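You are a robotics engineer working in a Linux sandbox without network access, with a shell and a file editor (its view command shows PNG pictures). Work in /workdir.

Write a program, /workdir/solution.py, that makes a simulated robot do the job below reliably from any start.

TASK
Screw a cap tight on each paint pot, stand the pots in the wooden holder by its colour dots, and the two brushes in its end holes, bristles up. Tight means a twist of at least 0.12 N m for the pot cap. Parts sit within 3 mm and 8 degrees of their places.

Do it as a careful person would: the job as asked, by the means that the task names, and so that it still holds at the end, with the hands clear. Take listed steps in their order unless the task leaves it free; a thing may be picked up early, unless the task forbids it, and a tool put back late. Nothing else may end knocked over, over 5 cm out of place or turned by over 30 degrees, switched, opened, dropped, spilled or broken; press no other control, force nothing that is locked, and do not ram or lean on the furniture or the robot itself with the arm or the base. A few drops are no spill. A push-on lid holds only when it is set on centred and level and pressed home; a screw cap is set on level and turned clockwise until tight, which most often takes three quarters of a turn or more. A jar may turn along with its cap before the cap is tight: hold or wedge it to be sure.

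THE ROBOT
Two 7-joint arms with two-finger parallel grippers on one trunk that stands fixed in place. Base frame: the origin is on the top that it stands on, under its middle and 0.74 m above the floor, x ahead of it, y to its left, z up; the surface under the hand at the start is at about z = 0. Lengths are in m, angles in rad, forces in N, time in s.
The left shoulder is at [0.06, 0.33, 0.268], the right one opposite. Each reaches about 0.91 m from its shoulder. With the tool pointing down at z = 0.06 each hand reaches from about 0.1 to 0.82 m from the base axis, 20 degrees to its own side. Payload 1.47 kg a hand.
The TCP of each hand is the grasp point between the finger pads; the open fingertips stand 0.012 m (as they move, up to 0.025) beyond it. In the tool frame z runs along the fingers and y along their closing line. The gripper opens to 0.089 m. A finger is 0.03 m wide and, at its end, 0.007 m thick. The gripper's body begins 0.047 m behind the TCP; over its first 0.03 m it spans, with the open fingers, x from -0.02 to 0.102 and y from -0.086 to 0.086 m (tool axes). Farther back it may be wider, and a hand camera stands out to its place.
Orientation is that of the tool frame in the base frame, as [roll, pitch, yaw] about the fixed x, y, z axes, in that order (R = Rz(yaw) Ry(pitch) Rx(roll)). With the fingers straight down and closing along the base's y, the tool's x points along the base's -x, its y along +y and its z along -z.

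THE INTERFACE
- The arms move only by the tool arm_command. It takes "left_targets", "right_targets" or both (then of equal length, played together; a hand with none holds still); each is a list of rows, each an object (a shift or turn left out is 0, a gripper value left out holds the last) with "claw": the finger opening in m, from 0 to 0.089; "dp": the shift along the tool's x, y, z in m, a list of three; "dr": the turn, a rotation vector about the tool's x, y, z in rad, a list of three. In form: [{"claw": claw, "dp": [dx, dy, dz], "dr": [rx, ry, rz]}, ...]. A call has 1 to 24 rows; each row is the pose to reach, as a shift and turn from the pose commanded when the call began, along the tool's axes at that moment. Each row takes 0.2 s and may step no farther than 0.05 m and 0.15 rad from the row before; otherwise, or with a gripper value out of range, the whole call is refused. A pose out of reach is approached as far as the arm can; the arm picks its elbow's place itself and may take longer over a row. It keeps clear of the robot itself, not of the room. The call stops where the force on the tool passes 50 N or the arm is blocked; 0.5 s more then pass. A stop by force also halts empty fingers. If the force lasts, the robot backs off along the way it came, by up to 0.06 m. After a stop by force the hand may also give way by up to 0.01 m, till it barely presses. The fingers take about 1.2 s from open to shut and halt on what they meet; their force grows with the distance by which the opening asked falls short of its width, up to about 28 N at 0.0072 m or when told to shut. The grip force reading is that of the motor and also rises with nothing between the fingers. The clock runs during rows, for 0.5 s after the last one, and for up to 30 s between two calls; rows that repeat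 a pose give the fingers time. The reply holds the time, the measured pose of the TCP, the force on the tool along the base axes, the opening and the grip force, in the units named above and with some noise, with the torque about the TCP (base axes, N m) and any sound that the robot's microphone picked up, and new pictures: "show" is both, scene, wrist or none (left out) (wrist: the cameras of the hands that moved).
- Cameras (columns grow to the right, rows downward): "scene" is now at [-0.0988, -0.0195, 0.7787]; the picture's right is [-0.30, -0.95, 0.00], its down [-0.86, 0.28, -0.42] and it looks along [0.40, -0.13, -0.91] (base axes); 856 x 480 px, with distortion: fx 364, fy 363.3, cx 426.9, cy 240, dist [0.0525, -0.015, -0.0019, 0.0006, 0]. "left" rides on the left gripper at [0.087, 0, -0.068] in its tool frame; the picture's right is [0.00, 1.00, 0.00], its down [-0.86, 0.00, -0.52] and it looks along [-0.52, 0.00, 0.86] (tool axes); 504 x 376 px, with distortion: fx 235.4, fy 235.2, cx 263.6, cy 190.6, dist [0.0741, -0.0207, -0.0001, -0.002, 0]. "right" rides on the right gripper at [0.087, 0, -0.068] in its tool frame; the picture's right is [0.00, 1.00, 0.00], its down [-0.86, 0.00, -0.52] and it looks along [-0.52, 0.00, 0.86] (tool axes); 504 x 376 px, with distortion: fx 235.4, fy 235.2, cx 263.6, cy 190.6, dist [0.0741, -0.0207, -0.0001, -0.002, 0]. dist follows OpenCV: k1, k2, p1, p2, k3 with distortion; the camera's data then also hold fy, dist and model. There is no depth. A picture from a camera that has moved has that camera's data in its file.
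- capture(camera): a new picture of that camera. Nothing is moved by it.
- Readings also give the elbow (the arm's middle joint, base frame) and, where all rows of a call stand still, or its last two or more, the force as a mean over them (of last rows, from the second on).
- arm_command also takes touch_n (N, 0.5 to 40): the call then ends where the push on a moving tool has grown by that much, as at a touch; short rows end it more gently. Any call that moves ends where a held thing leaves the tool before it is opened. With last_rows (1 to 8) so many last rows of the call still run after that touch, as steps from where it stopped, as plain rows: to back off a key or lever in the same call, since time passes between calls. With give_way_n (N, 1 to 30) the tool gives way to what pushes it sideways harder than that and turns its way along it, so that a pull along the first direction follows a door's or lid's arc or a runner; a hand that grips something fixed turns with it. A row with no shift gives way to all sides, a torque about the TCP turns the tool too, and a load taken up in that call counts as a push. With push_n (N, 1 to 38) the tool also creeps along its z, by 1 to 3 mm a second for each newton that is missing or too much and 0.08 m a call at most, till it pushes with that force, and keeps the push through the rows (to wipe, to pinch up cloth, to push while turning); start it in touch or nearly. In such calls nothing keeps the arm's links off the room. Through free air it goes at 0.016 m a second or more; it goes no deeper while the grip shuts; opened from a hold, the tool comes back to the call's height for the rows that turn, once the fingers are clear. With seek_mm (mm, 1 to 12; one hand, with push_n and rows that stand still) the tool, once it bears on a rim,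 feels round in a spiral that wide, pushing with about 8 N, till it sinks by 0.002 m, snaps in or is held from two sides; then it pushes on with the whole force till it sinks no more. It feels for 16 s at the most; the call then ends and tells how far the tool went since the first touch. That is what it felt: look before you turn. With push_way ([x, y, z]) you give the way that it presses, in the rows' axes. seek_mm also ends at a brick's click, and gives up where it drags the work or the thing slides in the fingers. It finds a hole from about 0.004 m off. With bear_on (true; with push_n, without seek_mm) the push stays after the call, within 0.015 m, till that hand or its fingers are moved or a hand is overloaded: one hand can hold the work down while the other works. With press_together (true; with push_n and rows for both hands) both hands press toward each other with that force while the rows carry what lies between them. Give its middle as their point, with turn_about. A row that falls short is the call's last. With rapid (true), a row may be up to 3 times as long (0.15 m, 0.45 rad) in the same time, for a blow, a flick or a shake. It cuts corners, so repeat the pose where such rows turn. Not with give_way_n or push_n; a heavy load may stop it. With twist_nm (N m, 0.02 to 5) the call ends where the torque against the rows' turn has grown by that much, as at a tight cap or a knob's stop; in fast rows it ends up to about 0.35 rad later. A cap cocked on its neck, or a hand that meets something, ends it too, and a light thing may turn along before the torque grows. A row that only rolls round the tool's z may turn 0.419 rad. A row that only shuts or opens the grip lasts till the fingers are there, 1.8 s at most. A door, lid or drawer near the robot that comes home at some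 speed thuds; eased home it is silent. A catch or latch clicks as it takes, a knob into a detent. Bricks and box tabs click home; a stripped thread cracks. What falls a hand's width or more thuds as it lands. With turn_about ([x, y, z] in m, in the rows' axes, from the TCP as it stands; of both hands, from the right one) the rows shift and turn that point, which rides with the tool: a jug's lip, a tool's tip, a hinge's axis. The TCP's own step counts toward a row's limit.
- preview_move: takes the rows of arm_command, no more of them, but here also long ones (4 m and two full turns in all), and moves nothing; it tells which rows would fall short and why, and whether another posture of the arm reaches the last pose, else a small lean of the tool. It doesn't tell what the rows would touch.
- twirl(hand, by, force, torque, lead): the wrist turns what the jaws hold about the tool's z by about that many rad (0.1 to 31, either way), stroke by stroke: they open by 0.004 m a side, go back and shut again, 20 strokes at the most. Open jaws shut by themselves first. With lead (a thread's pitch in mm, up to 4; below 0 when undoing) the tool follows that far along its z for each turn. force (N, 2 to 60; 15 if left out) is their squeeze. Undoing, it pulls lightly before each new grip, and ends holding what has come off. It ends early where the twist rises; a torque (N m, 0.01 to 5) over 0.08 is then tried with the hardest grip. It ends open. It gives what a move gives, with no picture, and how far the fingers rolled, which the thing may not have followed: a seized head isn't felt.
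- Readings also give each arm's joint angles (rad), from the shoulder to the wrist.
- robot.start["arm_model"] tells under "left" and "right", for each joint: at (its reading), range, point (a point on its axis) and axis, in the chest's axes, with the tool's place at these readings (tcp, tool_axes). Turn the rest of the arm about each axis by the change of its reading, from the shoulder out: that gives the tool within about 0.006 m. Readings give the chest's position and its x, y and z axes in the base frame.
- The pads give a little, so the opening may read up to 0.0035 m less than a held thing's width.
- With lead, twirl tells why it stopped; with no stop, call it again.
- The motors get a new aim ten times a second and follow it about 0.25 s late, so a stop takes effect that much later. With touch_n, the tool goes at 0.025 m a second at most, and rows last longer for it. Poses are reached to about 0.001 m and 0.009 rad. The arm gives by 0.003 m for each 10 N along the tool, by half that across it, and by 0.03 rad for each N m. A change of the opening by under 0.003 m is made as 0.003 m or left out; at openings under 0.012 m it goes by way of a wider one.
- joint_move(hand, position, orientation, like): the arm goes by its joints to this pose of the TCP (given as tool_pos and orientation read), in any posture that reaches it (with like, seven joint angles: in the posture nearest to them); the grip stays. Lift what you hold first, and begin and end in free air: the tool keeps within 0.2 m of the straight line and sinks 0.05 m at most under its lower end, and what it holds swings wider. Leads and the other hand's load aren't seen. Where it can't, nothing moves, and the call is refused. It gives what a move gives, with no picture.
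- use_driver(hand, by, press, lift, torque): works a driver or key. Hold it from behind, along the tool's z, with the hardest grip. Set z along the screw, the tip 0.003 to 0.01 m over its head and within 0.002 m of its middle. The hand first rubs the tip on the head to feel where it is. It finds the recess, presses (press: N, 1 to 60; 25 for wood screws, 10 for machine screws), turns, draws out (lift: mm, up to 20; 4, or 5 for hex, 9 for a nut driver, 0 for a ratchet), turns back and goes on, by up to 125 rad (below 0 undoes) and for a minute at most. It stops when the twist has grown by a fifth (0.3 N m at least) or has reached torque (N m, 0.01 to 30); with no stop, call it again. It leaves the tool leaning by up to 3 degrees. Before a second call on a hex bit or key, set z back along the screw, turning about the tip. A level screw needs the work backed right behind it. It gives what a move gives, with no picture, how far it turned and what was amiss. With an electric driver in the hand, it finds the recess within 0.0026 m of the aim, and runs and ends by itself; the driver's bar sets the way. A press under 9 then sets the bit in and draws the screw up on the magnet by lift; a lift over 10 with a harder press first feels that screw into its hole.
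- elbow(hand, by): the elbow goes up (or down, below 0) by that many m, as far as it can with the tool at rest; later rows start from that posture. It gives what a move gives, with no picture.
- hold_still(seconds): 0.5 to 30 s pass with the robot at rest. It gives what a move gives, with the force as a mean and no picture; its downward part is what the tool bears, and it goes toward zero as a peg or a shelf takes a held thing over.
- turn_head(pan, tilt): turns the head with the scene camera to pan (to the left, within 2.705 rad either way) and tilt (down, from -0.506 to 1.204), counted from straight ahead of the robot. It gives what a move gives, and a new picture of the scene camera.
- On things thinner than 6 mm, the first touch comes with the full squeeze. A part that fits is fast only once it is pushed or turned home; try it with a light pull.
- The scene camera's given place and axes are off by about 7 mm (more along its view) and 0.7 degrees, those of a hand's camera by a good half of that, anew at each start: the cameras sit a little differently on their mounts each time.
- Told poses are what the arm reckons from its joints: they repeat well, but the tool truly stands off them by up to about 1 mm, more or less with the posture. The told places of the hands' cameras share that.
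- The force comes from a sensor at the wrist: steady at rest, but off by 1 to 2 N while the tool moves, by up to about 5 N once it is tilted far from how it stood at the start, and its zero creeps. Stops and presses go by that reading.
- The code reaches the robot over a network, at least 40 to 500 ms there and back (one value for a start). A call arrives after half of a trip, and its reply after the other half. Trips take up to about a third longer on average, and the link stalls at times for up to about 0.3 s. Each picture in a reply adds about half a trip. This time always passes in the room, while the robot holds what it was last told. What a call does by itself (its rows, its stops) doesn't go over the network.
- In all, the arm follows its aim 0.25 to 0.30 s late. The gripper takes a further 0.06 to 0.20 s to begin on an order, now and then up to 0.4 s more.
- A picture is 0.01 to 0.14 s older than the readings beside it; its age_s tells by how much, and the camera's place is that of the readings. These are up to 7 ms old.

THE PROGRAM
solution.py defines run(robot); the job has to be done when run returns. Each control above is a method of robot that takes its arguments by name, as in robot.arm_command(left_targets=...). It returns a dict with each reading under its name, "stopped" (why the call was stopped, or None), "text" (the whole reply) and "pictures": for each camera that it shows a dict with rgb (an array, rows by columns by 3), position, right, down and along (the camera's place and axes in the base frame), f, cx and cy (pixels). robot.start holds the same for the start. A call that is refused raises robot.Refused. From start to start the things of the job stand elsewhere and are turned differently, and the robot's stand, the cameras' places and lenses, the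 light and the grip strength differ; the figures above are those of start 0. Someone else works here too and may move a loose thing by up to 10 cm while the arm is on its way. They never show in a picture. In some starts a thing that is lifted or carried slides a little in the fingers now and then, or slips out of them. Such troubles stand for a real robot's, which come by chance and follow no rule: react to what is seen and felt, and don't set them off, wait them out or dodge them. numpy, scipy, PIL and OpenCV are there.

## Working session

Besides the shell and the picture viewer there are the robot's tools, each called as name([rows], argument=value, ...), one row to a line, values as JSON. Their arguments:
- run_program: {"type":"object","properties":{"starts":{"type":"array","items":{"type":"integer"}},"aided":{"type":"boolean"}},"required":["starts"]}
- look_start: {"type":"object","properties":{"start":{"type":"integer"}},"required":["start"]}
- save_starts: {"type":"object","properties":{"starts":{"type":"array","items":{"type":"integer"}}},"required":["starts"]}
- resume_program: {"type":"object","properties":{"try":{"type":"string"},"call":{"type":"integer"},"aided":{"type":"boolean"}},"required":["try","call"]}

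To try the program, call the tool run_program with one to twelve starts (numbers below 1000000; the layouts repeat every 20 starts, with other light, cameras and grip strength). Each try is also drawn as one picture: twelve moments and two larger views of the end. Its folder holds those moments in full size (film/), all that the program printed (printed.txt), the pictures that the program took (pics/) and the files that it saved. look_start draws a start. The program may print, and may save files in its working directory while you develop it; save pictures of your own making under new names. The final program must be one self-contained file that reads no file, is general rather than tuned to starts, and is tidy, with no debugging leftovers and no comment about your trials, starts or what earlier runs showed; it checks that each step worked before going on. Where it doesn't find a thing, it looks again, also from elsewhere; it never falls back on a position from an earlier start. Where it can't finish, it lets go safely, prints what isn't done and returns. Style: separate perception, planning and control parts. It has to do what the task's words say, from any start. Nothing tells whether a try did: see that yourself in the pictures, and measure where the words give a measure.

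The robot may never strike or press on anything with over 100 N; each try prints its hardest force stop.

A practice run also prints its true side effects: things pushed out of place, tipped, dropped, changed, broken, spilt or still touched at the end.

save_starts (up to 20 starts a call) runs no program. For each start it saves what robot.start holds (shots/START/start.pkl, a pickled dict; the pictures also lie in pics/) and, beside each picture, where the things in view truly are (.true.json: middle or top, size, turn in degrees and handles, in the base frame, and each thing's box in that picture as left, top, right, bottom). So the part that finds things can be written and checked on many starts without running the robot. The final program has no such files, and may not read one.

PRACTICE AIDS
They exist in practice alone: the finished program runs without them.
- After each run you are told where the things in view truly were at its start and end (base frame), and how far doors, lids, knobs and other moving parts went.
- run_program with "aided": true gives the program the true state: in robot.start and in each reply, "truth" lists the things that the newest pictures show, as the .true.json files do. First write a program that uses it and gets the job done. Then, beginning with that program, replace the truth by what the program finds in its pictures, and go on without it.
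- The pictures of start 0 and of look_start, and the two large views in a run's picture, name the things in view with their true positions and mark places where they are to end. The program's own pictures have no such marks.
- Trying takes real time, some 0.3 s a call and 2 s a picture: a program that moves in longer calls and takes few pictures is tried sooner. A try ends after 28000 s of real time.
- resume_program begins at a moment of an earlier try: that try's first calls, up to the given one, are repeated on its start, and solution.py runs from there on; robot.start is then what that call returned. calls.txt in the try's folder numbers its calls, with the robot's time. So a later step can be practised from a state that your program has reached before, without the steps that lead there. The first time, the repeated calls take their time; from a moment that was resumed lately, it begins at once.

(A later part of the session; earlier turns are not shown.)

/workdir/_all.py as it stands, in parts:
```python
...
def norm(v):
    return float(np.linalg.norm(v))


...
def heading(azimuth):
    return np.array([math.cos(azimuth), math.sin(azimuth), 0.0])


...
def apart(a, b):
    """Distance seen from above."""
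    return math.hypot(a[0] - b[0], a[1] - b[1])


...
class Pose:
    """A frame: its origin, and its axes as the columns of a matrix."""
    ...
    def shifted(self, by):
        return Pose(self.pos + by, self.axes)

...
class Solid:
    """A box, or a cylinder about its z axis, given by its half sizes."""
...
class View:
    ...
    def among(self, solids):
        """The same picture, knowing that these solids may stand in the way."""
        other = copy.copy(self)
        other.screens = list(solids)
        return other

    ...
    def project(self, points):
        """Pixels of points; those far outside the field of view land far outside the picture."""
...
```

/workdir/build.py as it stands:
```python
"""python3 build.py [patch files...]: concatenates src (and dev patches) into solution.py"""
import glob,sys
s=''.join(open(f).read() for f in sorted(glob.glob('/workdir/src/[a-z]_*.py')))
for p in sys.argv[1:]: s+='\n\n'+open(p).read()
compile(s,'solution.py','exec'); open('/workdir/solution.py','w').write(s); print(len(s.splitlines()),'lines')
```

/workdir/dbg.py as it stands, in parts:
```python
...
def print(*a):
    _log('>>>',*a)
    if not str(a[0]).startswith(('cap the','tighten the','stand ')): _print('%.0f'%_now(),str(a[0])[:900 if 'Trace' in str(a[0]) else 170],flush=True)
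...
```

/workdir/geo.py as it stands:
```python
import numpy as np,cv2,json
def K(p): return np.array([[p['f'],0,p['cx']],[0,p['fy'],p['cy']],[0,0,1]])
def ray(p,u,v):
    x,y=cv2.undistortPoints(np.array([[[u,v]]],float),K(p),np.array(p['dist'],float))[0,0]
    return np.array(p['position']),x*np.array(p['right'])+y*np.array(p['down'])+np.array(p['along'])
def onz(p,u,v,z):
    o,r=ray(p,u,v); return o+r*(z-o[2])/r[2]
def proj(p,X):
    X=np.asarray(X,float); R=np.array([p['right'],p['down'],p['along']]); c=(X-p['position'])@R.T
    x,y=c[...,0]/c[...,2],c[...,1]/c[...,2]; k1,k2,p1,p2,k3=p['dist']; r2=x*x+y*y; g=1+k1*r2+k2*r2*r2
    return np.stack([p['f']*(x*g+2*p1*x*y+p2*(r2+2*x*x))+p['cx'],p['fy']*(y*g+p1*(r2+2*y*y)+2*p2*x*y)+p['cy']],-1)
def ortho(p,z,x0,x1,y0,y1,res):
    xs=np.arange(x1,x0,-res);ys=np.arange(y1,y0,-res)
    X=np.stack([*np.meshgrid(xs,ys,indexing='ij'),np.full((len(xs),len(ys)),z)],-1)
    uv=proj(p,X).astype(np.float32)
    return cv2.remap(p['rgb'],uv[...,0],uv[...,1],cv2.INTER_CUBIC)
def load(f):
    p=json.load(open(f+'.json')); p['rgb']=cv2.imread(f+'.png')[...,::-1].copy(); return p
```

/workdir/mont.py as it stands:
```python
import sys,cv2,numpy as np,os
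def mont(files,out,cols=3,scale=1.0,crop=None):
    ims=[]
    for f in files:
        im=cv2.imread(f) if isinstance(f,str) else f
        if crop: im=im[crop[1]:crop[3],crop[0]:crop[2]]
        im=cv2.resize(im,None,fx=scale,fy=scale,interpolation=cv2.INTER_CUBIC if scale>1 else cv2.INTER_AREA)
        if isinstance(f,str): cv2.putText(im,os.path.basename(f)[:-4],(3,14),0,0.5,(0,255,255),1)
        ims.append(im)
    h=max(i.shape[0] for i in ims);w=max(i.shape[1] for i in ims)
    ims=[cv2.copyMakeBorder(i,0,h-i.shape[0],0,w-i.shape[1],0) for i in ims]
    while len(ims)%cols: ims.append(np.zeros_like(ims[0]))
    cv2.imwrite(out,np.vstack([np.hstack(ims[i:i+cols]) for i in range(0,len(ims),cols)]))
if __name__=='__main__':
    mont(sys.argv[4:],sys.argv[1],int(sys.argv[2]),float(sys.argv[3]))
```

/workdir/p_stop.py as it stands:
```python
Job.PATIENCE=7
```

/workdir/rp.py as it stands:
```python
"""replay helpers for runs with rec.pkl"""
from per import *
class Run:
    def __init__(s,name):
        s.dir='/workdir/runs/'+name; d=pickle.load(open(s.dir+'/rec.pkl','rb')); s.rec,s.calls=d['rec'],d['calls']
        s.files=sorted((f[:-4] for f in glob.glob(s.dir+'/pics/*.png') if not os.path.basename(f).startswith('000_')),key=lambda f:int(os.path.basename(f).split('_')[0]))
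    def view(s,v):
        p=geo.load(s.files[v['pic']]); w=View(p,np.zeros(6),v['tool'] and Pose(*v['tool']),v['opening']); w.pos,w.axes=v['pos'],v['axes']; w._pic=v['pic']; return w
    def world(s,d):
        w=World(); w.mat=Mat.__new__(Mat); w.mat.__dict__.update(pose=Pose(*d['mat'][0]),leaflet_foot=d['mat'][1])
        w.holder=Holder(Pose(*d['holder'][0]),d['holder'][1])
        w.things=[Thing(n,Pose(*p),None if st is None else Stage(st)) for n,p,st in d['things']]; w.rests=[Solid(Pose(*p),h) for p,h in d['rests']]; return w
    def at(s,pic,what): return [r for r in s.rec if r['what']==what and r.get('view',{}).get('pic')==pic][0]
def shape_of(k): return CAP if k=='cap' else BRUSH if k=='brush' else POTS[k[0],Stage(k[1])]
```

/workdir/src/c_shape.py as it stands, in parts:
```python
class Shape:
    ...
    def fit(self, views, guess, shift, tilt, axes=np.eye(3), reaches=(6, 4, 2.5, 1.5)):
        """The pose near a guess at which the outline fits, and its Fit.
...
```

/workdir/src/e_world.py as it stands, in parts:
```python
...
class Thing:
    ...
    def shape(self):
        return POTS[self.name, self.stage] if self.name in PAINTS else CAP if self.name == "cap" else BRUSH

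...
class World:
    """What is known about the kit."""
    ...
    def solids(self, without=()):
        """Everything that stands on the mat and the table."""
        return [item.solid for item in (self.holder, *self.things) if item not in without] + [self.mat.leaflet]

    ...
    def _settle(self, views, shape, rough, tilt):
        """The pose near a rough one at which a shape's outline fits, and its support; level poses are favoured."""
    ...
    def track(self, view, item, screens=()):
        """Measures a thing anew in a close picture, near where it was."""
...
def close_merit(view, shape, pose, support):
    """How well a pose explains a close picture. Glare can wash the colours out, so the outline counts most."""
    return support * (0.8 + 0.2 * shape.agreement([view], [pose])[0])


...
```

```bash
cd /workdir && python3 build.py >/dev/null && cat > t_tk2.py <<'E'
from rp import *
import cv2
R=Run(sys.argv[1]); ims=[]
for p in sys.argv[2:]:
    r=R.at(int(p),'track'); w=R.world(r['world']); t=w.things[r['item']]; v=R.view(r['view']); sc=[Solid(Pose(*p),h,True) for p,h in r['screens']]
    view=v.among([*w.solids(without=[t]),*sc])
    pose,s=w._settle([view],t.shape,t.pose,t.pose.tilt); print('settle',t.pose.pos*1e3,pose.pos*1e3,np.degrees(pose.tilt),s,close_merit(view,t.shape,pose,s))
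    print(t.shape.fit([view],t.pose,(0.003,0.003,0.0),0.0))
    im=cv2.imread(R.files[r['view']['pic']]+'.png'); c=v.project(t.pose.pos[None])[0].astype(int)
    ims.append(cv2.resize(cv2.getRectSubPix(im,(120,120),(float(c[0]),float(c[1]))),None,fx=5,fy=5,interpolation=cv2.INTER_CUBIC))
cv2.imwrite('m.png',np.hstack(ims))
E
python3 t_tk2.py 031_start311 60 61 | cut -c1-400; cat src/c_shape.py
```

```text
settle [ 428.   -169.45   30.95] [ 427.73 -169.19   30.95] 0.00011459665254114654 0.6911764705882353 0.67085975376183
(Pose(pos=array([ 0.43, -0.17,  0.03]), axes=array([[ 1.,  0., -0.],
       [-0.,  1.,  0.],
       [ 0., -0.,  1.]])), Fit(values=array([-0.,  0., -0., -0., -0.,  0.]), support=0.6911764705882353, count=136))
settle [ 427.73 -169.19   30.95] [ 427.55 -169.26   30.95] 0.00011459665254114654 0.5576923076923077 0.5388062481323403
(Pose(pos=array([ 0.43, -0.17,  0.03]), axes=array([[ 1., -0., -0.],
       [ 0.,  1.,  0.],
       [ 0., -0.,  1.]])), Fit(values=array([-0., -0., -0., -0.,  0.,  0.]), support=0.5576923076923077, count=104))

class Shape:
    """A turned part, about the z axis through its middle.

    The profile lists its rings from the foot to the top as (radius, height, colour of the band
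    that leads up to the ring); a band without a colour is not used to recognise the part.
    `marked` are the heights of those rings that show as a line on its face; the fingers take it
    between the heights `held`.
    """

    def __init__(self, profile, marked, held):
        rings = np.array([(0.0, 0.0)] + [ring[:2] for ring in profile])
        self.radius, self.length = rings.max(0)
        self.marked = np.isin(rings[:, 1], marked)
        self.rings = rings - [0.0, self.length / 2]
        self.normals = unit(np.diff(rings, axis=0))[:, ::-1] * [1, -1]
        self.colours = [colour for _, _, colour in profile]
        self.skin = self._skin()
        self.held = np.array(held) - self.length / 2
        self.width = 2 * self.radius
        self.hull = np.concatenate([radius * spokes(24) + height * UP for radius, height in self.rings[1:-1]])

    def _skin(self):
        """For each colour: points spread over its bands, and their normals scaled by the area they stand for."""
        skin = {}
        for low, high, normal, colour in zip(self.rings, self.rings[1:], self.normals, self.colours):
            slant = norm(high - low)
            rows = math.ceil(slant / 0.009)
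            for radius, height in low + (np.arange(rows)[:, None] + 0.5) / rows * (high - low) if colour else ():
                out = spokes(max(5, round(radius / 0.0013)))
                area = math.tau * radius * slant / rows / len(out)
                skin.setdefault(colour, []).append(
                    np.c_[radius * out + height * UP, area * (normal[0] * out + normal[1] * UP)])
        return {colour: np.hsplit(np.concatenate(parts), 2) for colour, parts in skin.items()}

    def reach_down(self, axis):
        """How far its lowest point lies under its middle."""
        level = math.sqrt(max(0.0, 1 - axis[2] ** 2))
        return float(np.max(self.rings[:, 0] * level - self.rings[:, 1] * axis[2]))

    def outline(self, eye):
        """Its contour and the lines on its face as seen from a point."""
        parts = []
        for index, (radius, height) in enumerate(self.rings[1:-1], 1):
            out = spokes(max(16, round(radius / 0.0004)))
            points = radius * out + height * UP
            outward, upward = np.sum((eye - points) * out, -1), eye[2] - height
            (r0, h0), (r1, h1) = self.normals[index - 1:index + 1]
            lower, upper = self.colours[index - 1:index + 1]
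            below, above = r0 * outward + h0 * upward > 0, r1 * outward + h1 * upward > 0
            convex = r0 * h1 - h0 * r1 > 0
            for keep, inward, step in (
                    (convex & below & ~above, h0 * out - r0 * UP, colour_step("mat", lower)),
                    (convex & above & ~below, r1 * UP - h1 * out, colour_step("mat", upper)),
                    (self.marked[index] & above & below, r1 * UP - h1 * out, colour_step(lower, upper))):
                if keep.any():
                    parts.append(Outline(points, out[:, [1, 0, 2]] * [-1, 1, 0], inward, 0 * out + step).only(keep))
        for low, high, normal, colour in zip(self.rings, self.rings[1:], self.normals, self.colours):
            count = min(round(norm(high - low) / 0.002), 20)
            cos = (low[0] - normal[1] * (eye[2] - low[1]) / max(normal[0], 1e-9)) / max(norm(eye[:2]), 1e-9)
            for side in (1, -1) if count > 1 and abs(cos) < 0.95 else ():
                out = heading(azimuth_of(eye) + side * math.acos(cos))
                ends = low[0] * out + low[1] * UP, high[0] * out + high[1] * UP
                parts.append(segment(*ends, count, -out, colour_step("mat", colour)))
        outline = Outline.join(parts)
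        steps = np.arange(0.001, min(self.length, 0.05), 0.002)[:, None, None]
        way = outline.points + steps * unit(eye - outline.points)
        hull = np.interp(way[..., 2], self.rings[1:-1, 1], self.rings[1:-1, 0], left=0.0, right=0.0)
        return outline.only(~np.any(np.hypot(way[..., 0], way[..., 1]) < hull - 0.0003, axis=0))

    def match(self, view, centres, axes):
        """For each of many poses: how well the picture's colours agree, and the share of the part in sight."""
        agreed, seen, facing = np.zeros((3, len(centres)))
        for colour, (points, normals) in self.skin.items():
            points = centres[:, None] + points @ axes.transpose(0, 2, 1)
            area = np.sum((normals @ axes.transpose(0, 2, 1)) * unit(view.pos - centres)[:, None], -1).clip(0)
            shown = area * view.shows(points)
            agreed += np.sum(shown * view.like(colour, points), 1)
            seen += shown.sum(1)
            facing += area.sum(1)
        return agreed / np.maximum(seen, 0.5 * facing + 1e-12), seen / (facing + 1e-12)

    def agreement(self, views, poses):
        """The mean match of each pose over the better half of the pictures that would show it."""
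        match, seen = np.array([self.match(view, *stacked(poses)) for view in views]).transpose(1, 2, 0)
        count = np.maximum((np.sum(seen > 0.4, 1) + 1) // 2, 1)
        return np.cumsum(-np.sort(-match, 1), 1)[np.arange(len(poses)), count - 1] / count

    def best_of(self, views, poses):
        """The pose that the colours in all the pictures agree with best."""
        match, seen = np.array([self.match(view, *stacked(poses)) for view in views]).transpose(1, 2, 0)
        return poses[np.argmax(np.sum((match - 0.5) * seen ** 2, 1))]

    def lengthwise(self, views, pose):
        """The best pose along the same line, either way round."""
        shifts = np.arange(-0.55 * self.length, 0.55 * self.length, 0.002)
        return self.best_of(views, [Pose.along(pose.pos + shift * pose.z, way * pose.z)
                                    for way in (1, -1) for shift in shifts])

    def polished(self, views, pose, shift, tilt):
        """The best pose nearby, found in ever smaller steps."""
        steps = np.random.default_rng(0).normal(size=(5, 48, 2, 3)) * 0.65 ** np.arange(5)[:, None, None, None]
        for trials in steps:
            pose = self.best_of(views, [pose] + [pose.shifted(shift * a).turned(tilt * b) for a, b in trials])
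        return pose

    def fit(self, views, guess, shift, tilt, axes=np.eye(3), reaches=(6, 4, 2.5, 1.5)):
        """The pose near a guess at which the outline fits, and its Fit.

        The guess is thought to be off by `shift` along and by `tilt` about the given axes.
        """
        def pose_at(values):
            return guess.turned(axes @ values[3:]).shifted(axes @ values[:3])

        def staging(values):
            pose = pose_at(values)
            return [(view, pose) for view in views]

        spread = np.r_[np.broadcast_to(shift, 3), np.broadcast_to(tilt, 3)] + 1e-6
        fit = fit_outline(self.outline, staging, np.zeros(6), spread, reaches)
        return pose_at(fit.values), fit


class Stage(IntEnum):
    """Where a pot's cap is: off, resting on the neck, or in one of three even steps down its thread."""
    OPEN, CAPPED, STARTED, NEARLY_DOWN, SCREWED = range(5)


def pot_shape(paint, stage):
    body = [(0.0141, 0.0, paint), (0.0159, 0.0017, paint), (0.0159, 0.0188, paint), (0.0159, 0.0266, "black"),
            (0.0159, 0.029, paint), (0.0138, 0.0322, paint)]
    if stage == Stage.OPEN:
        top = [(0.0138, 0.0438, "white"), (0.0122, 0.04385, "white"), (0.0, 0.0439, paint)]
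        return Shape(body + top, marked=(0.0188, 0.0266, 0.0322, 0.04385), held=(0.015, 0.029))
    rim = np.interp(stage, (Stage.CAPPED, Stage.SCREWED), (0.0372, 0.0333))
    top = [(0.0138, rim, None), (0.017, rim, None), (0.017, rim + 0.0129, "cap"), (0.0, rim + 0.013, "cap")]
    return Shape(body + top, marked=(0.0188, 0.0266, rim + 0.0129), held=(rim, rim + 0.013))


POTS = {(paint, stage): pot_shape(paint, stage) for paint in PAINTS for stage in Stage}
CAP = Shape([(0.017, 0.0, "cap"), (0.017, 0.0129, "cap"), (0.0, 0.013, "cap")], marked=(0.0, 0.0129), held=(0.0, 0.013))
BRUSH = Shape([(0.0035, 0.0, "green"), (0.0061, 0.0036, "green"), (0.0061, 0.1002, "green"), (0.0054, 0.1003, None),
               (0.0054, 0.1187, None), (0.0059, 0.1284, "bristle"), (0.0041, 0.1384, "bristle"),
               (0.0017, 0.1417, "bristle"), (0.0, 0.1418, None)], marked=(0.1002, 0.1187), held=(0.046, 0.082))
```

View /workdir/m.png

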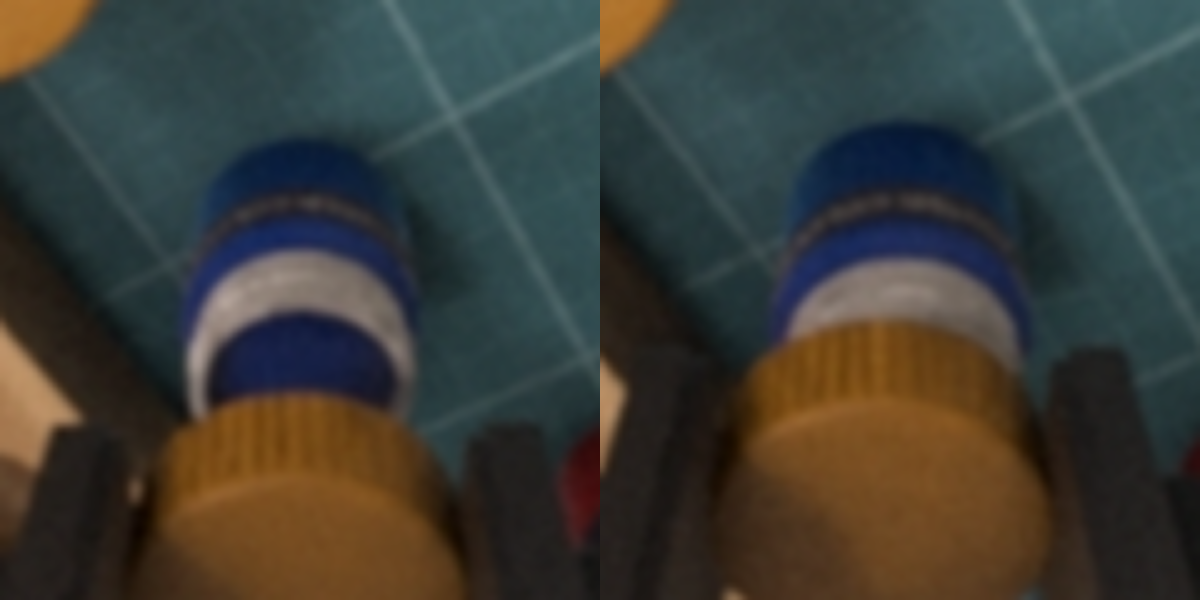

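```bash
cd /workdir && cat > t_mer.py <<'E'
from rp import *
from multiprocessing import Pool
import per
G=World.track.__globals__
def one(name):
    R=Run(name); out=[]; rng=np.random.default_rng(2); cm=G['close_merit']; M=[]
    def c(*a): m=cm(*a); M.append((m,a[2])); return m
    G['close_merit']=c
    for r in R.rec:
        if r['what']!='track' or r.get('item') is None: continue
        v=R.view(r['view'])
        for pert in (0,rng.uniform(15,60)):
            w=R.world(r['world']); t=w.things[r['item']]; t.pose=t.pose.shifted(pert*1e-3*heading(rng.uniform(0,6.28))); p0=t.pose; M.clear()
            try: w.track(v,t,[Solid(Pose(*p),h,True) for p,h in r['screens']])
            except Setback: pass
            m,p=max(M,key=lambda x:x[0]); key={'cap':'cap','brush':'brush'}.get(t.name,'paint pot')
            e=min([apart(p.pos,np.array(x['centre'])) for x in r['truth'] if key in x['name']],default=1)
            out.append((name,v._pic,t.name,bool(r['screens']),pert,m,norm(p.pos-p0.pos),e))
    G['close_merit']=cm
    return out
if __name__=='__main__':
    with Pool(2) as p: res=sum(p.map(one,sys.argv[1:],1),[])
    good=sorted((r for r in res if r[4]==0 and r[7]<0.003),key=lambda r:r[5])
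    for r in good[:12]: print('there',r[:4],'%.2f moved %.1f err %.1f'%(r[5],r[6]*1e3,r[7]*1e3))
    bad=sorted((r for r in res if r[7]>0.004),key=lambda r:-r[5])
    for r in bad[:25]: print('gone',r[:4],'pert %.0f %.2f moved %.1f err %.1f'%(r[4],r[5],r[6]*1e3,r[7]*1e3))
    print(len(good),len(bad))
E
timeout 570 python3 t_mer.py $(cd runs; ls -d 031_* 025_*)
```

```text
there ('031_start311', 61, 'blue', True) 0.54 moved 0.2 err 0.9
there ('025_start118', 95, 'brown', False) 0.60 moved 0.8 err 1.5
there ('025_start105', 91, 'brown', False) 0.61 moved 3.5 err 1.1
there ('025_start116', 103, 'brown', False) 0.61 moved 1.5 err 1.5
there ('031_start300', 93, 'brown', False) 0.61 moved 1.0 err 0.8
there ('031_start308', 106, 'brown', False) 0.62 moved 1.7 err 0.7
there ('025_start106', 66, 'brown', True) 0.62 moved 0.4 err 1.3
there ('031_start311', 97, 'orange', False) 0.63 moved 0.3 err 0.0
there ('025_start116', 77, 'brown', False) 0.63 moved 1.4 err 1.4
there ('031_start308', 79, 'brown', False) 0.63 moved 0.8 err 0.6
there ('031_start311', 113, 'brown', False) 0.63 moved 0.4 err 1.2
there ('031_start308', 78, 'brown', True) 0.64 moved 0.1 err 1.0
gone ('025_start114', 31, 'orange', True) pert 29 0.81 moved 10.6 err 31.6
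gone ('025_start105', 52, 'blue', True) pert 46 0.81 moved 16.0 err 32.1
gone ('025_start116', 127, 'brush', False) pert 0 0.73 moved 8.8 err 5.1
gone ('025_start122', 22, 'orange', True) pert 29 0.72 moved 10.4 err 32.9
gone ('025_start105', 22, 'orange', True) pert 29 0.71 moved 5.7 err 28.7
gone ('031_start315', 103, 'brush', False) pert 24 0.67 moved 18.0 err 6.4
gone ('025_start116', 125, 'brush', False) pert 0 0.65 moved 8.0 err 5.3
gone ('031_start315', 32, 'red', True) pert 52 0.63 moved 21.2 err 31.3
gone ('025_start116', 111, 'brush', False) pert 24 0.62 moved 18.3 err 6.3
gone ('031_start308', 110, 'brush', False) pert 24 0.61 moved 16.1 err 10.0
gone ('031_start308', 32, 'red', True) pert 52 0.59 moved 22.2 err 31.3
gone ('031_start307', 112, 'brush', False) pert 24 0.56 moved 14.5 err 11.5
gone ('025_start106', 44, 'pink', True) pert 19 0.54 moved 2.6 err 16.9
gone ('025_start118', 99, 'brush', False) pert 24 0.52 moved 15.1 err 9.8
gone ('025_start116', 41, 'cap', False) pert 23 0.52 moved 18.2 err 4.1
gone ('025_start122', 33, 'red', True) pert 30 0.52 moved 5.6 err 29.5
gone ('025_start116', 44, 'pink', True) pert 19 0.50 moved 7.3 err 14.5
gone ('031_start307', 24, 'orange', True) pert 29 0.50 moved 3.6 err 29.9
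gone ('025_start116', 126, 'brush', False) pert 31 0.49 moved 2.0 err 27.0
gone ('025_start106', 32, 'red', True) pert 52 0.49 moved 10.5 err 42.2
gone ('031_start309', 38, 'orange', True) pert 35 0.48 moved 17.4 err 16.6
gone ('031_start315', 107, 'brush', False) pert 52 0.47 moved 1.0 err 49.5
gone ('025_start118', 12, 'yellow', True) pert 23 0.47 moved 13.4 err 12.0
gone ('025_start105', 33, 'red', True) pert 30 0.47 moved 1.4 err 32.1
gone ('031_start307', 116, 'brush', False) pert 52 0.46 moved 1.3 err 49.1
786 678
```

```bash
cd /workdir && python3 build.py dbg.py p_stop.py
```

```text
2278 lines
```

run_program(starts=[301,302,303,304,305,306,313,314,316,317,318,319], aided=true)

```text
start 301: the program ran to its end; ended at 1034 s after 658 calls; force stops 0; side effects: none; picture: runs/032_start301/film.png
truly, at the start (base frame, m): paint pot middle [0.459, -0.109, 0.031], turned -90.0 degrees; paint pot middle [0.459, 0.096, 0.031], turned -86.0 degrees; paint pot middle [0.459, -0.246, 0.031], turned -97.0 degrees; paint pot middle [0.473, -0.056, 0.031], turned -125.0 degrees; paint pot middle [0.425, -0.186, 0.031], turned 108.0 degrees; paint pot middle [0.438, 0.041, 0.031], turned -74.0 degrees; chubby brush middle [0.358, 0.16, 0.025], turned -90.0 degrees; chubby brush middle [0.358, -0.31, 0.025], turned -90.0 degrees; pot cap middle [0.193, 0.132, 0.014], turned -142.0 degrees; pot cap middle [0.253, 0.01, 0.016], turned 84.0 degrees; pot cap middle [0.219, -0.042, 0.016], turned -93.0 degrees; pot cap middle [0.273, -0.111, 0.016], turned -141.0 degrees; pot cap middle [0.205, -0.127, 0.016], turned 169.0 degrees; pot cap middle [0.206, -0.27, 0.016], turned 15.0 degrees; paint holder middle [0.357, -0.075, 0.021], turned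 -90.0 degrees; paints project board middle [0.462, -0.075, 0.013], turned -90.0 degrees
truly, at the end (base frame, m): paint pot middle [0.364, 0.029, 0.037], turned -29.0 degrees; paint pot middle [0.364, -0.013, 0.037], turned 109.0 degrees; paint pot middle [0.364, -0.054, 0.037], turned -7.0 degrees; paint pot middle [0.364, -0.096, 0.037], turned -92.0 degrees; paint pot middle [0.363, -0.138, 0.037], turned -177.0 degrees; paint pot middle [0.364, -0.181, 0.037], turned -89.0 degrees; chubby brush middle [0.364, 0.072, 0.086], turned 165.0 degrees; chubby brush middle [0.364, -0.223, 0.086], turned 29.0 degrees; pot cap middle [0.364, -0.013, 0.055], turned 171.0 degrees; pot cap middle [0.364, -0.181, 0.055], turned -97.0 degrees; pot cap middle [0.364, -0.096, 0.055], turned 91.0 degrees; pot cap middle [0.364, 0.029, 0.055], turned 85.0 degrees; pot cap middle [0.363, -0.138, 0.055], turned 79.0 degrees; pot cap middle [0.364, -0.054, 0.055], turned -45.0 degrees; blue tape gun middle [0.313, 0.627, 0.029], turned 5.0 degrees
1034 all done

start 302: the program ran to its end; ended at 1030 s after 665 calls; force stops 0; side effects: none; picture: runs/032_start302/film.png
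truly, at the start (base frame, m): paint pot middle [0.488, -0.05, 0.031], turned 131.0 degrees; paint pot middle [0.459, 0.146, 0.031], turned -86.0 degrees; paint pot middle [0.427, -0.19, 0.031], turned 155.0 degrees; paint pot middle [0.485, 0.018, 0.031], turned 61.0 degrees; paint pot middle [0.459, -0.127, 0.031], turned -103.0 degrees; paint pot middle [0.459, 0.078, 0.031], turned -74.0 degrees; chubby brush middle [0.358, 0.21, 0.025], turned -90.0 degrees; chubby brush middle [0.358, -0.26, 0.025], turned -90.0 degrees; pot cap middle [0.216, 0.144, 0.016], turned -179.0 degrees; pot cap middle [0.231, 0.077, 0.016], turned 107.0 degrees; pot cap middle [0.289, -0.003, 0.016], turned -79.0 degrees; pot cap middle [0.291, -0.068, 0.016], turned -174.0 degrees; pot cap middle [0.241, -0.125, 0.016], turned 16.0 degrees; pot cap middle [0.282, -0.209, 0.016], turned -152.0 degrees; paint holder middle [0.357, -0.025, 0.021], turned -90.0 degrees; paints leaflet middle [0.621, -0.025, 0.142], turned -90.0 degrees
truly, at the end (base frame, m): paint pot middle [0.364, 0.079, 0.037], turned 51.0 degrees; paint pot middle [0.364, 0.037, 0.037], turned -71.0 degrees; paint pot middle [0.363, -0.004, 0.037], turned -115.0 degrees; paint pot middle [0.363, -0.046, 0.037], turned -5.0 degrees; paint pot middle [0.362, -0.088, 0.037], turned -41.0 degrees; paint pot middle [0.362, -0.13, 0.037], turned -75.0 degrees; chubby brush middle [0.364, 0.122, 0.086], turned 180.0 degrees; chubby brush middle [0.362, -0.173, 0.086], turned 30.0 degrees; pot cap middle [0.364, 0.037, 0.055], turned -14.0 degrees; pot cap middle [0.362, -0.13, 0.055], turned -44.0 degrees; pot cap middle [0.363, -0.046, 0.055], turned 4.0 degrees; pot cap middle [0.364, 0.079, 0.055], turned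 -89.0 degrees; pot cap middle [0.362, -0.088, 0.055], turned -86.0 degrees; pot cap middle [0.363, -0.004, 0.055], turned 133.0 degrees; blue tape gun middle [0.313, 0.677, 0.029], turned 5.0 degrees
1030 all done

start 303: the program ran to its end; ended at 1492 s after 793 calls; force stops 0; side effects: none; picture: runs/032_start303/film.png
truly, at the start (base frame, m): paint pot middle [0.409, -0.059, 0.031], turned -90.0 degrees; paint pot middle [0.41, 0.162, 0.031], turned 25.0 degrees; paint pot middle [0.382, -0.19, 0.031], turned 17.0 degrees; paint pot middle [0.409, 0.009, 0.031], turned -80.0 degrees; paint pot middle [0.409, -0.127, 0.031], turned -103.0 degrees; paint pot middle [0.414, 0.092, 0.031], turned -101.0 degrees; chubby brush middle [0.308, 0.21, 0.025], turned -90.0 degrees; chubby brush middle [0.308, -0.26, 0.025], turned -90.0 degrees; pot cap middle [0.137, 0.168, 0.012], turned -175.0 degrees; pot cap middle [0.133, 0.019, 0.011], turned -33.0 degrees; pot cap middle [0.204, 0.009, 0.016], turned 170.0 degrees; pot cap middle [0.23, -0.051, 0.016], turned -138.0 degrees; pot cap middle [0.167, -0.079, 0.016], turned -115.0 degrees; pot cap middle [0.206, -0.195, 0.016], turned -70.0 degrees; paints leaflet middle [0.571, -0.025, 0.142], turned -90.0 degrees; paint holder middle [0.307, -0.025, 0.021], turned -90.0 degrees
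truly, at the end (base frame, m): paint pot middle [0.314, 0.075, 0.037], turned -28.0 degrees; paint pot middle [0.315, 0.034, 0.037], turned 43.0 degrees; paint pot middle [0.314, -0.009, 0.037], turned 114.0 degrees; paint pot middle [0.314, -0.051, 0.037], turned -46.0 degrees; paint pot middle [0.314, -0.093, 0.037], turned -42.0 degrees; paint pot middle [0.316, -0.134, 0.037], turned -85.0 degrees; chubby brush middle [0.314, 0.118, 0.086], turned 165.0 degrees; chubby brush middle [0.315, -0.178, 0.086], turned 31.0 degrees; pot cap middle [0.315, 0.034, 0.055], turned -35.0 degrees; pot cap middle [0.316, -0.134, 0.055], turned -89.0 degrees; pot cap middle [0.314, -0.051, 0.055], turned -6.0 degrees; pot cap middle [0.314, 0.075, 0.055], turned 89.0 degrees; pot cap middle [0.314, -0.093, 0.055], turned 140.0 degrees; pot cap middle [0.314, -0.009, 0.055], turned -138.0 degrees; blue tape gun middle [0.263, 0.677, 0.029], turned 5.0 degrees
664 setback while trying to cap the blue pot: the left fingers shut to 0.0000 m, not on what was meant
770 setback while trying to cap the blue pot: the cap does not go home
1492 all done

start 304: the program ran to its end; ended at 1467 s after 853 calls; force stops 0; side effects: none; picture: runs/032_start304/film.png
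truly, at the start (base frame, m): paint pot middle [0.438, -0.055, 0.031], turned -177.0 degrees; paint pot middle [0.448, 0.143, 0.031], turned 170.0 degrees; paint pot middle [0.478, -0.242, 0.031], turned 81.0 degrees; paint pot middle [0.431, 0.011, 0.031], turned -45.0 degrees; paint pot middle [0.433, -0.129, 0.031], turned 10.0 degrees; paint pot middle [0.422, 0.091, 0.031], turned 99.0 degrees; chubby brush middle [0.358, 0.21, 0.025], turned -90.0 degrees; chubby brush middle [0.358, -0.26, 0.025], turned -90.0 degrees; pot cap middle [0.193, 0.189, 0.014], turned 149.0 degrees; pot cap middle [0.233, 0.079, 0.016], turned -116.0 degrees; pot cap middle [0.254, 0.009, 0.016], turned 170.0 degrees; pot cap middle [0.188, -0.053, 0.013], turned -140.0 degrees; pot cap middle [0.191, -0.161, 0.013], turned 33.0 degrees; pot cap middle [0.231, -0.223, 0.016], turned -24.0 degrees; paint holder middle [0.357, -0.025, 0.021], turned -90.0 degrees; paints leaflet middle [0.621, -0.025, 0.142], turned -90.0 degrees
truly, at the end (base frame, m): paint pot middle [0.363, 0.082, 0.037], turned -114.0 degrees; paint pot middle [0.364, 0.039, 0.037], turned -50.0 degrees; paint pot middle [0.364, -0.003, 0.037], turned 102.0 degrees; paint pot middle [0.365, -0.045, 0.037], turned 1.0 degrees; paint pot middle [0.363, -0.087, 0.037], turned 89.0 degrees; paint pot middle [0.365, -0.129, 0.037], turned -75.0 degrees; chubby brush middle [0.363, 0.124, 0.086], turned -179.0 degrees; chubby brush middle [0.364, -0.172, 0.086], turned 31.0 degrees; pot cap middle [0.364, 0.039, 0.055], turned -121.0 degrees; pot cap middle [0.365, -0.129, 0.055], turned -103.0 degrees; pot cap middle [0.365, -0.045, 0.055], turned 21.0 degrees; pot cap middle [0.363, 0.082, 0.055], turned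 146.0 degrees; pot cap middle [0.363, -0.087, 0.055], turned -25.0 degrees; pot cap middle [0.364, -0.003, 0.055], turned -152.0 degrees; blue tape gun middle [0.313, 0.677, 0.029], turned 5.0 degrees
825 setback while trying to cap the brown pot: the brown pot is not where it was
908 setback while trying to cap the brown pot: the brown pot is not where it was
993 setback while trying to cap the brown pot: the brown pot is not where it was
1467 all done

start 305: the program ran to its end; ended at 1088 s after 626 calls; force stops 0; side effects: none; picture: runs/032_start305/film.png
truly, at the start (base frame, m): paint pot middle [0.459, -0.059, 0.031], turned -90.0 degrees; paint pot middle [0.459, 0.146, 0.031], turned -86.0 degrees; paint pot middle [0.433, -0.19, 0.031], turned -18.0 degrees; paint pot middle [0.459, 0.009, 0.031], turned -80.0 degrees; paint pot middle [0.459, -0.127, 0.031], turned -103.0 degrees; paint pot middle [0.471, 0.088, 0.031], turned -57.0 degrees; chubby brush middle [0.358, 0.21, 0.025], turned -90.0 degrees; chubby brush middle [0.358, -0.26, 0.025], turned -90.0 degrees; pot cap middle [0.255, 0.193, 0.016], turned -85.0 degrees; pot cap middle [0.203, 0.089, 0.016], turned 122.0 degrees; pot cap middle [0.282, 0.056, 0.016], turned -150.0 degrees; pot cap middle [0.257, -0.059, 0.016], turned -150.0 degrees; pot cap middle [0.237, -0.134, 0.016], turned -169.0 degrees; pot cap middle [0.256, -0.195, 0.016], turned -70.0 degrees; paints leaflet middle [0.621, -0.025, 0.142], turned -90.0 degrees; paints project board middle [0.462, -0.025, 0.013], turned -90.0 degrees
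truly, at the end (base frame, m): paint pot middle [0.364, 0.08, 0.037], turned -61.0 degrees; paint pot middle [0.363, 0.038, 0.037], turned -56.0 degrees; paint pot middle [0.364, -0.004, 0.037], turned 103.0 degrees; paint pot middle [0.363, -0.045, 0.037], turned -50.0 degrees; paint pot middle [0.364, -0.087, 0.037], turned -58.0 degrees; paint pot middle [0.363, -0.13, 0.037], turned -41.0 degrees; chubby brush middle [0.363, 0.123, 0.086], turned 180.0 degrees; chubby brush middle [0.364, -0.172, 0.086], turned 29.0 degrees; pot cap middle [0.363, 0.038, 0.055], turned 110.0 degrees; pot cap middle [0.363, -0.13, 0.055], turned -73.0 degrees; pot cap middle [0.363, -0.045, 0.055], turned 75.0 degrees; pot cap middle [0.364, 0.08, 0.055], turned 44.0 degrees; pot cap middle [0.364, -0.087, 0.055], turned 71.0 degrees; pot cap middle [0.364, -0.004, 0.055], turned -115.0 degrees; blue tape gun middle [0.313, 0.677, 0.029], turned 5.0 degrees
1088 all done

start 306: the program ran to its end; ended at 1208 s after 662 calls; force stops 0; side effects: none; picture: runs/032_start306/film.png
truly, at the start (base frame, m): paint pot middle [0.475, -0.072, 0.031], turned -58.0 degrees; paint pot middle [0.434, 0.122, 0.031], turned 171.0 degrees; paint pot middle [0.483, -0.226, 0.031], turned 148.0 degrees; paint pot middle [0.459, 0.009, 0.031], turned -80.0 degrees; paint pot middle [0.459, -0.127, 0.031], turned -103.0 degrees; paint pot middle [0.446, 0.066, 0.031], turned 15.0 degrees; chubby brush middle [0.358, 0.21, 0.025], turned -90.0 degrees; chubby brush middle [0.358, -0.26, 0.025], turned -90.0 degrees; pot cap middle [0.154, 0.212, 0.007], turned -24.0 degrees; pot cap middle [0.264, 0.077, 0.016], turned 130.0 degrees; pot cap middle [0.287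, 0.008, 0.016], turned -105.0 degrees; pot cap middle [0.257, -0.059, 0.016], turned -150.0 degrees; pot cap middle [0.188, -0.106, 0.013], turned 166.0 degrees; pot cap middle [0.241, -0.185, 0.016], turned 55.0 degrees; paint holder middle [0.357, -0.025, 0.021], turned -90.0 degrees; paints leaflet middle [0.621, -0.025, 0.142], turned -90.0 degrees
truly, at the end (base frame, m): paint pot middle [0.364, 0.079, 0.037], turned 18.0 degrees; paint pot middle [0.363, 0.037, 0.037], turned -143.0 degrees; paint pot middle [0.363, -0.004, 0.037], turned 137.0 degrees; paint pot middle [0.363, -0.046, 0.037], turned -66.0 degrees; paint pot middle [0.362, -0.088, 0.037], turned -57.0 degrees; paint pot middle [0.363, -0.131, 0.037], turned 58.0 degrees; chubby brush middle [0.365, 0.124, 0.086], turned 180.0 degrees; chubby brush middle [0.362, -0.173, 0.086], turned 30.0 degrees; pot cap middle [0.363, 0.037, 0.055], turned 170.0 degrees; pot cap middle [0.363, -0.131, 0.055], turned 9.0 degrees; pot cap middle [0.363, -0.046, 0.055], turned 83.0 degrees; pot cap middle [0.364, 0.079, 0.055], turned 87.0 degrees; pot cap middle [0.362, -0.088, 0.055], turned 67.0 degrees; pot cap middle [0.363, -0.004, 0.055], turned -106.0 degrees; blue tape gun middle [0.313, 0.677, 0.029], turned 5.0 degrees
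1208 all done

start 313: the program ran to its end; ended at 1005 s after 637 calls; force stops 0; side effects: none; picture: runs/032_start313/film.png
truly, at the start (base frame, m): paint pot middle [0.459, -0.059, 0.031], turned -90.0 degrees; paint pot middle [0.459, 0.146, 0.031], turned -86.0 degrees; paint pot middle [0.444, -0.203, 0.031], turned 13.0 degrees; paint pot middle [0.459, 0.009, 0.031], turned -80.0 degrees; paint pot middle [0.468, -0.111, 0.031], turned -18.0 degrees; paint pot middle [0.459, 0.078, 0.031], turned -74.0 degrees; chubby brush middle [0.358, 0.21, 0.025], turned -90.0 degrees; chubby brush middle [0.358, -0.26, 0.025], turned -90.0 degrees; pot cap middle [0.204, 0.162, 0.016], turned -138.0 degrees; pot cap middle [0.214, 0.085, 0.016], turned -160.0 degrees; pot cap middle [0.278, 0.04, 0.016], turned -17.0 degrees; pot cap middle [0.199, -0.048, 0.016], turned 85.0 degrees; pot cap middle [0.265, -0.127, 0.016], turned -110.0 degrees; pot cap middle [0.203, -0.147, 0.016], turned 31.0 degrees; paints leaflet middle [0.621, -0.025, 0.142], turned -90.0 degrees; paint holder middle [0.357, -0.025, 0.021], turned -90.0 degrees
truly, at the end (base frame, m): paint pot middle [0.363, 0.08, 0.037], turned -30.0 degrees; paint pot middle [0.363, 0.037, 0.037], turned -68.0 degrees; paint pot middle [0.363, -0.004, 0.037], turned 101.0 degrees; paint pot middle [0.363, -0.046, 0.037], turned -49.0 degrees; paint pot middle [0.363, -0.088, 0.037], turned 25.0 degrees; paint pot middle [0.362, -0.13, 0.037], turned -72.0 degrees; chubby brush middle [0.363, 0.122, 0.086], turned -179.0 degrees; chubby brush middle [0.363, -0.174, 0.086], turned 29.0 degrees; pot cap middle [0.363, 0.037, 0.055], turned 44.0 degrees; pot cap middle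 [0.362, -0.13, 0.055], turned -9.0 degrees; pot cap middle [0.363, -0.046, 0.055], turned 179.0 degrees; pot cap middle [0.363, 0.08, 0.055], turned -66.0 degrees; pot cap middle [0.363, -0.088, 0.055], turned 98.0 degrees; pot cap middle [0.363, -0.004, 0.055], turned -45.0 degrees; blue tape gun middle [0.313, 0.677, 0.029], turned 5.0 degrees
1005 all done

start 314: the program ran to its end; ended at 1310 s after 698 calls; force stops 0; side effects: none; picture: runs/032_start314/film.png
truly, at the start (base frame, m): paint pot middle [0.459, -0.059, 0.031], turned -90.0 degrees; paint pot middle [0.444, 0.129, 0.031], turned 4.0 degrees; paint pot middle [0.475, -0.187, 0.031], turned 49.0 degrees; paint pot middle [0.451, -0.003, 0.031], turned -54.0 degrees; paint pot middle [0.479, -0.122, 0.031], turned 116.0 degrees; paint pot middle [0.446, 0.058, 0.031], turned -19.0 degrees; chubby brush middle [0.358, 0.21, 0.025], turned -90.0 degrees; chubby brush middle [0.358, -0.26, 0.025], turned -90.0 degrees; pot cap middle [0.28, 0.143, 0.016], turned -180.0 degrees; pot cap middle [0.243, 0.071, 0.016], turned 99.0 degrees; pot cap middle [0.215, 0.01, 0.016], turned 146.0 degrees; pot cap middle [0.232, -0.068, 0.016], turned -67.0 degrees; pot cap middle [0.265, -0.127, 0.016], turned -110.0 degrees; pot cap middle [0.201, -0.155, 0.016], turned 66.0 degrees; paint holder middle [0.357, -0.025, 0.021], turned -90.0 degrees; paints leaflet middle [0.621, -0.025, 0.142], turned -90.0 degrees
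truly, at the end (base frame, m): paint pot middle [0.364, 0.083, 0.037], turned -15.0 degrees; paint pot middle [0.364, 0.041, 0.037], turned 35.0 degrees; paint pot middle [0.365, -0.001, 0.037], turned 168.0 degrees; paint pot middle [0.365, -0.043, 0.037], turned 17.0 degrees; paint pot middle [0.365, -0.085, 0.037], turned 126.0 degrees; paint pot middle [0.365, -0.127, 0.037], turned -165.0 degrees; chubby brush middle [0.363, 0.125, 0.086], turned -180.0 degrees; chubby brush middle [0.366, -0.17, 0.086], turned 30.0 degrees; pot cap middle [0.364, 0.041, 0.055], turned 45.0 degrees; pot cap middle [0.365, -0.127, 0.055], turned 148.0 degrees; pot cap middle [0.365, -0.043, 0.055], turned 51.0 degrees; pot cap middle [0.364, 0.083, 0.055], turned 158.0 degrees; pot cap middle [0.365, -0.085, 0.055], turned 65.0 degrees; pot cap middle [0.365, -0.001, 0.055], turned 20.0 degrees; blue tape gun middle [0.313, 0.677, 0.029], turned 5.0 degrees
493 setback while trying to cap the pink pot: the pink pot is not where it was
1310 all done

start 316: the program ran to its end; ended at 1218 s after 674 calls; force stops 0; side effects: none; picture: runs/032_start316/film.png
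truly, at the start (base frame, m): paint pot middle [0.409, -0.059, 0.031], turned -90.0 degrees; paint pot middle [0.409, 0.146, 0.031], turned -86.0 degrees; paint pot middle [0.438, -0.201, 0.031], turned -59.0 degrees; paint pot middle [0.408, 0.038, 0.031], turned -34.0 degrees; paint pot middle [0.409, -0.127, 0.031], turned -103.0 degrees; paint pot middle [0.436, 0.094, 0.031], turned 176.0 degrees; chubby brush middle [0.308, 0.21, 0.025], turned -90.0 degrees; chubby brush middle [0.308, -0.26, 0.025], turned -90.0 degrees; pot cap middle [0.205, 0.178, 0.016], turned -82.0 degrees; pot cap middle [0.214, 0.077, 0.016], turned 130.0 degrees; pot cap middle [0.15, 0.021, 0.016], turned -123.0 degrees; pot cap middle [0.234, -0.064, 0.016], turned 165.0 degrees; pot cap middle [0.215, -0.127, 0.016], turned -110.0 degrees; pot cap middle [0.184, -0.229, 0.016], turned -32.0 degrees; paints leaflet middle [0.571, -0.025, 0.142], turned -90.0 degrees; paint holder middle [0.307, -0.025, 0.021], turned -90.0 degrees
truly, at the end (base frame, m): paint pot middle [0.315, 0.081, 0.037], turned 165.0 degrees; paint pot middle [0.315, 0.04, 0.037], turned 124.0 degrees; paint pot middle [0.315, -0.002, 0.037], turned -73.0 degrees; paint pot middle [0.315, -0.044, 0.037], turned -1.0 degrees; paint pot middle [0.315, -0.086, 0.037], turned -13.0 degrees; paint pot middle [0.315, -0.128, 0.037], turned 172.0 degrees; chubby brush middle [0.313, 0.125, 0.086], turned 165.0 degrees; chubby brush middle [0.315, -0.171, 0.086], turned 29.0 degrees; pot cap middle [0.315, 0.04, 0.055], turned -67.0 degrees; pot cap middle [0.315, -0.128, 0.055], turned -84.0 degrees; pot cap middle [0.315, -0.044, 0.055], turned 59.0 degrees; pot cap middle [0.315, 0.081, 0.055], turned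 -136.0 degrees; pot cap middle [0.315, -0.086, 0.055], turned 175.0 degrees; pot cap middle [0.315, -0.002, 0.055], turned 164.0 degrees; blue tape gun middle [0.263, 0.677, 0.029], turned 5.0 degrees
1217 all done

start 317: the program ran to its end; ended at 1107 s after 694 calls; force stops 0; side effects: none; picture: runs/032_start317/film.png
truly, at the start (base frame, m): paint pot middle [0.424, -0.062, 0.031], turned 164.0 degrees; paint pot middle [0.392, 0.135, 0.031], turned -36.0 degrees; paint pot middle [0.375, -0.166, 0.031], turned 119.0 degrees; paint pot middle [0.396, 0.013, 0.031], turned 55.0 degrees; paint pot middle [0.439, -0.118, 0.031], turned 160.0 degrees; paint pot middle [0.409, 0.078, 0.031], turned -74.0 degrees; chubby brush middle [0.308, 0.21, 0.025], turned -90.0 degrees; chubby brush middle [0.308, -0.26, 0.025], turned -90.0 degrees; pot cap middle [0.142, 0.104, 0.014], turned 62.0 degrees; pot cap middle [0.152, 0.045, 0.016], turned 101.0 degrees; pot cap middle [0.21, 0.026, 0.016], turned 27.0 degrees; pot cap middle [0.135, -0.042, 0.012], turned 158.0 degrees; pot cap middle [0.142, -0.126, 0.014], turned 36.0 degrees; pot cap middle [0.179, -0.196, 0.016], turned -45.0 degrees; paints leaflet middle [0.571, -0.025, 0.142], turned -90.0 degrees; paint holder middle [0.307, -0.025, 0.021], turned -90.0 degrees
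truly, at the end (base frame, m): paint pot middle [0.313, 0.079, 0.037], turned 82.0 degrees; paint pot middle [0.314, 0.037, 0.037], turned 7.0 degrees; paint pot middle [0.313, -0.005, 0.037], turned -148.0 degrees; paint pot middle [0.313, -0.047, 0.037], turned 101.0 degrees; paint pot middle [0.313, -0.089, 0.037], turned 107.0 degrees; paint pot middle [0.313, -0.132, 0.037], turned -44.0 degrees; chubby brush middle [0.315, 0.122, 0.086], turned 164.0 degrees; chubby brush middle [0.312, -0.174, 0.086], turned 30.0 degrees; pot cap middle [0.314, 0.037, 0.055], turned 43.0 degrees; pot cap middle [0.313, -0.132, 0.055], turned -79.0 degrees; pot cap middle [0.313, -0.047, 0.055], turned -122.0 degrees; pot cap middle [0.313, 0.079, 0.055], turned 3.0 degrees; pot cap middle [0.313, -0.089, 0.055], turned 162.0 degrees; pot cap middle [0.313, -0.005, 0.055], turned -117.0 degrees; blue tape gun middle [0.264, 0.677, 0.029], turned 5.0 degrees
1107 all done

start 318: the program ran to its end; ended at 1385 s after 693 calls; force stops 0; side effects: none; picture: runs/032_start318/film.png
truly, at the start (base frame, m): paint pot middle [0.377, -0.118, 0.031], turned -26.0 degrees; paint pot middle [0.429, 0.101, 0.031], turned 113.0 degrees; paint pot middle [0.409, -0.246, 0.031], turned -97.0 degrees; paint pot middle [0.409, -0.041, 0.031], turned -80.0 degrees; paint pot middle [0.445, -0.135, 0.031], turned -5.0 degrees; paint pot middle [0.409, 0.028, 0.031], turned -74.0 degrees; chubby brush middle [0.308, 0.16, 0.025], turned -90.0 degrees; chubby brush middle [0.308, -0.31, 0.025], turned -90.0 degrees; pot cap middle [0.157, 0.117, 0.016], turned 11.0 degrees; pot cap middle [0.148, -0.003, 0.016], turned -16.0 degrees; pot cap middle [0.204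, -0.041, 0.016], turned 170.0 degrees; pot cap middle [0.207, -0.109, 0.016], turned -150.0 degrees; pot cap middle [0.176, -0.185, 0.016], turned 111.0 degrees; pot cap middle [0.206, -0.245, 0.016], turned -70.0 degrees; paints leaflet middle [0.571, -0.075, 0.142], turned -90.0 degrees; paint holder middle [0.307, -0.075, 0.021], turned -90.0 degrees
truly, at the end (base frame, m): paint pot middle [0.313, 0.035, 0.037], turned 51.0 degrees; paint pot middle [0.313, -0.009, 0.037], turned 102.0 degrees; paint pot middle [0.313, -0.05, 0.037], turned 22.0 degrees; paint pot middle [0.313, -0.092, 0.037], turned -33.0 degrees; paint pot middle [0.312, -0.133, 0.037], turned -9.0 degrees; paint pot middle [0.312, -0.175, 0.037], turned -28.0 degrees; chubby brush middle [0.312, 0.077, 0.086], turned 165.0 degrees; chubby brush middle [0.313, -0.219, 0.086], turned 29.0 degrees; pot cap middle [0.313, -0.009, 0.055], turned 135.0 degrees; pot cap middle [0.312, -0.175, 0.055], turned -120.0 degrees; pot cap middle [0.313, -0.092, 0.055], turned 6.0 degrees; pot cap middle [0.312, -0.133, 0.055], turned 56.0 degrees; pot cap middle [0.313, 0.035, 0.055], turned 23.0 degrees; pot cap middle [0.313, -0.05, 0.055], turned -116.0 degrees; blue tape gun middle [0.264, 0.627, 0.029], turned 5.0 degrees
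1176 setback while trying to stand the brown pot in the holder: the brown pot is not where it was
1385 all done

start 319: the program ran to its end; ended at 1143 s after 711 calls; force stops 0; side effects: none; picture: runs/032_start319/film.png
truly, at the start (base frame, m): paint pot middle [0.409, -0.109, 0.031], turned -90.0 degrees; paint pot middle [0.424, 0.112, 0.031], turned -30.0 degrees; paint pot middle [0.42, -0.29, 0.031], turned 17.0 degrees; paint pot middle [0.375, -0.045, 0.031], turned -89.0 degrees; paint pot middle [0.409, -0.177, 0.031], turned -103.0 degrees; paint pot middle [0.386, 0.02, 0.031], turned 85.0 degrees; chubby brush middle [0.308, 0.16, 0.025], turned -90.0 degrees; chubby brush middle [0.308, -0.31, 0.025], turned -90.0 degrees; pot cap middle [0.109, 0.13, 0.007], turned 91.0 degrees; pot cap middle [0.162, 0.024, 0.016], turned -90.0 degrees; pot cap middle [0.134, -0.061, 0.012], turned -70.0 degrees; pot cap middle [0.23, -0.108, 0.016], turned 141.0 degrees; pot cap middle [0.141, -0.167, 0.013], turned 45.0 degrees; pot cap middle [0.156, -0.262, 0.016], turned -44.0 degrees; paints leaflet middle [0.571, -0.075, 0.142], turned -90.0 degrees; paint holder middle [0.307, -0.075, 0.021], turned -90.0 degrees
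truly, at the end (base frame, m): paint pot middle [0.316, 0.029, 0.037], turned -16.0 degrees; paint pot middle [0.316, -0.013, 0.037], turned 0.0 degrees; paint pot middle [0.316, -0.055, 0.037], turned 123.0 degrees; paint pot middle [0.315, -0.098, 0.037], turned -165.0 degrees; paint pot middle [0.315, -0.14, 0.037], turned -42.0 degrees; paint pot middle [0.316, -0.181, 0.037], turned 69.0 degrees; chubby brush middle [0.315, 0.072, 0.086], turned 165.0 degrees; chubby brush middle [0.315, -0.225, 0.086], turned 30.0 degrees; pot cap middle [0.316, -0.013, 0.055], turned -134.0 degrees; pot cap middle [0.316, -0.181, 0.055], turned 45.0 degrees; pot cap middle [0.315, -0.098, 0.055], turned 125.0 degrees; pot cap middle [0.316, 0.029, 0.055], turned 52.0 degrees; pot cap middle [0.315, -0.14, 0.055], turned -78.0 degrees; pot cap middle [0.316, -0.055, 0.055], turned -148.0 degrees; blue tape gun middle [0.263, 0.627, 0.029], turned 5.0 degrees
1143 all done
```

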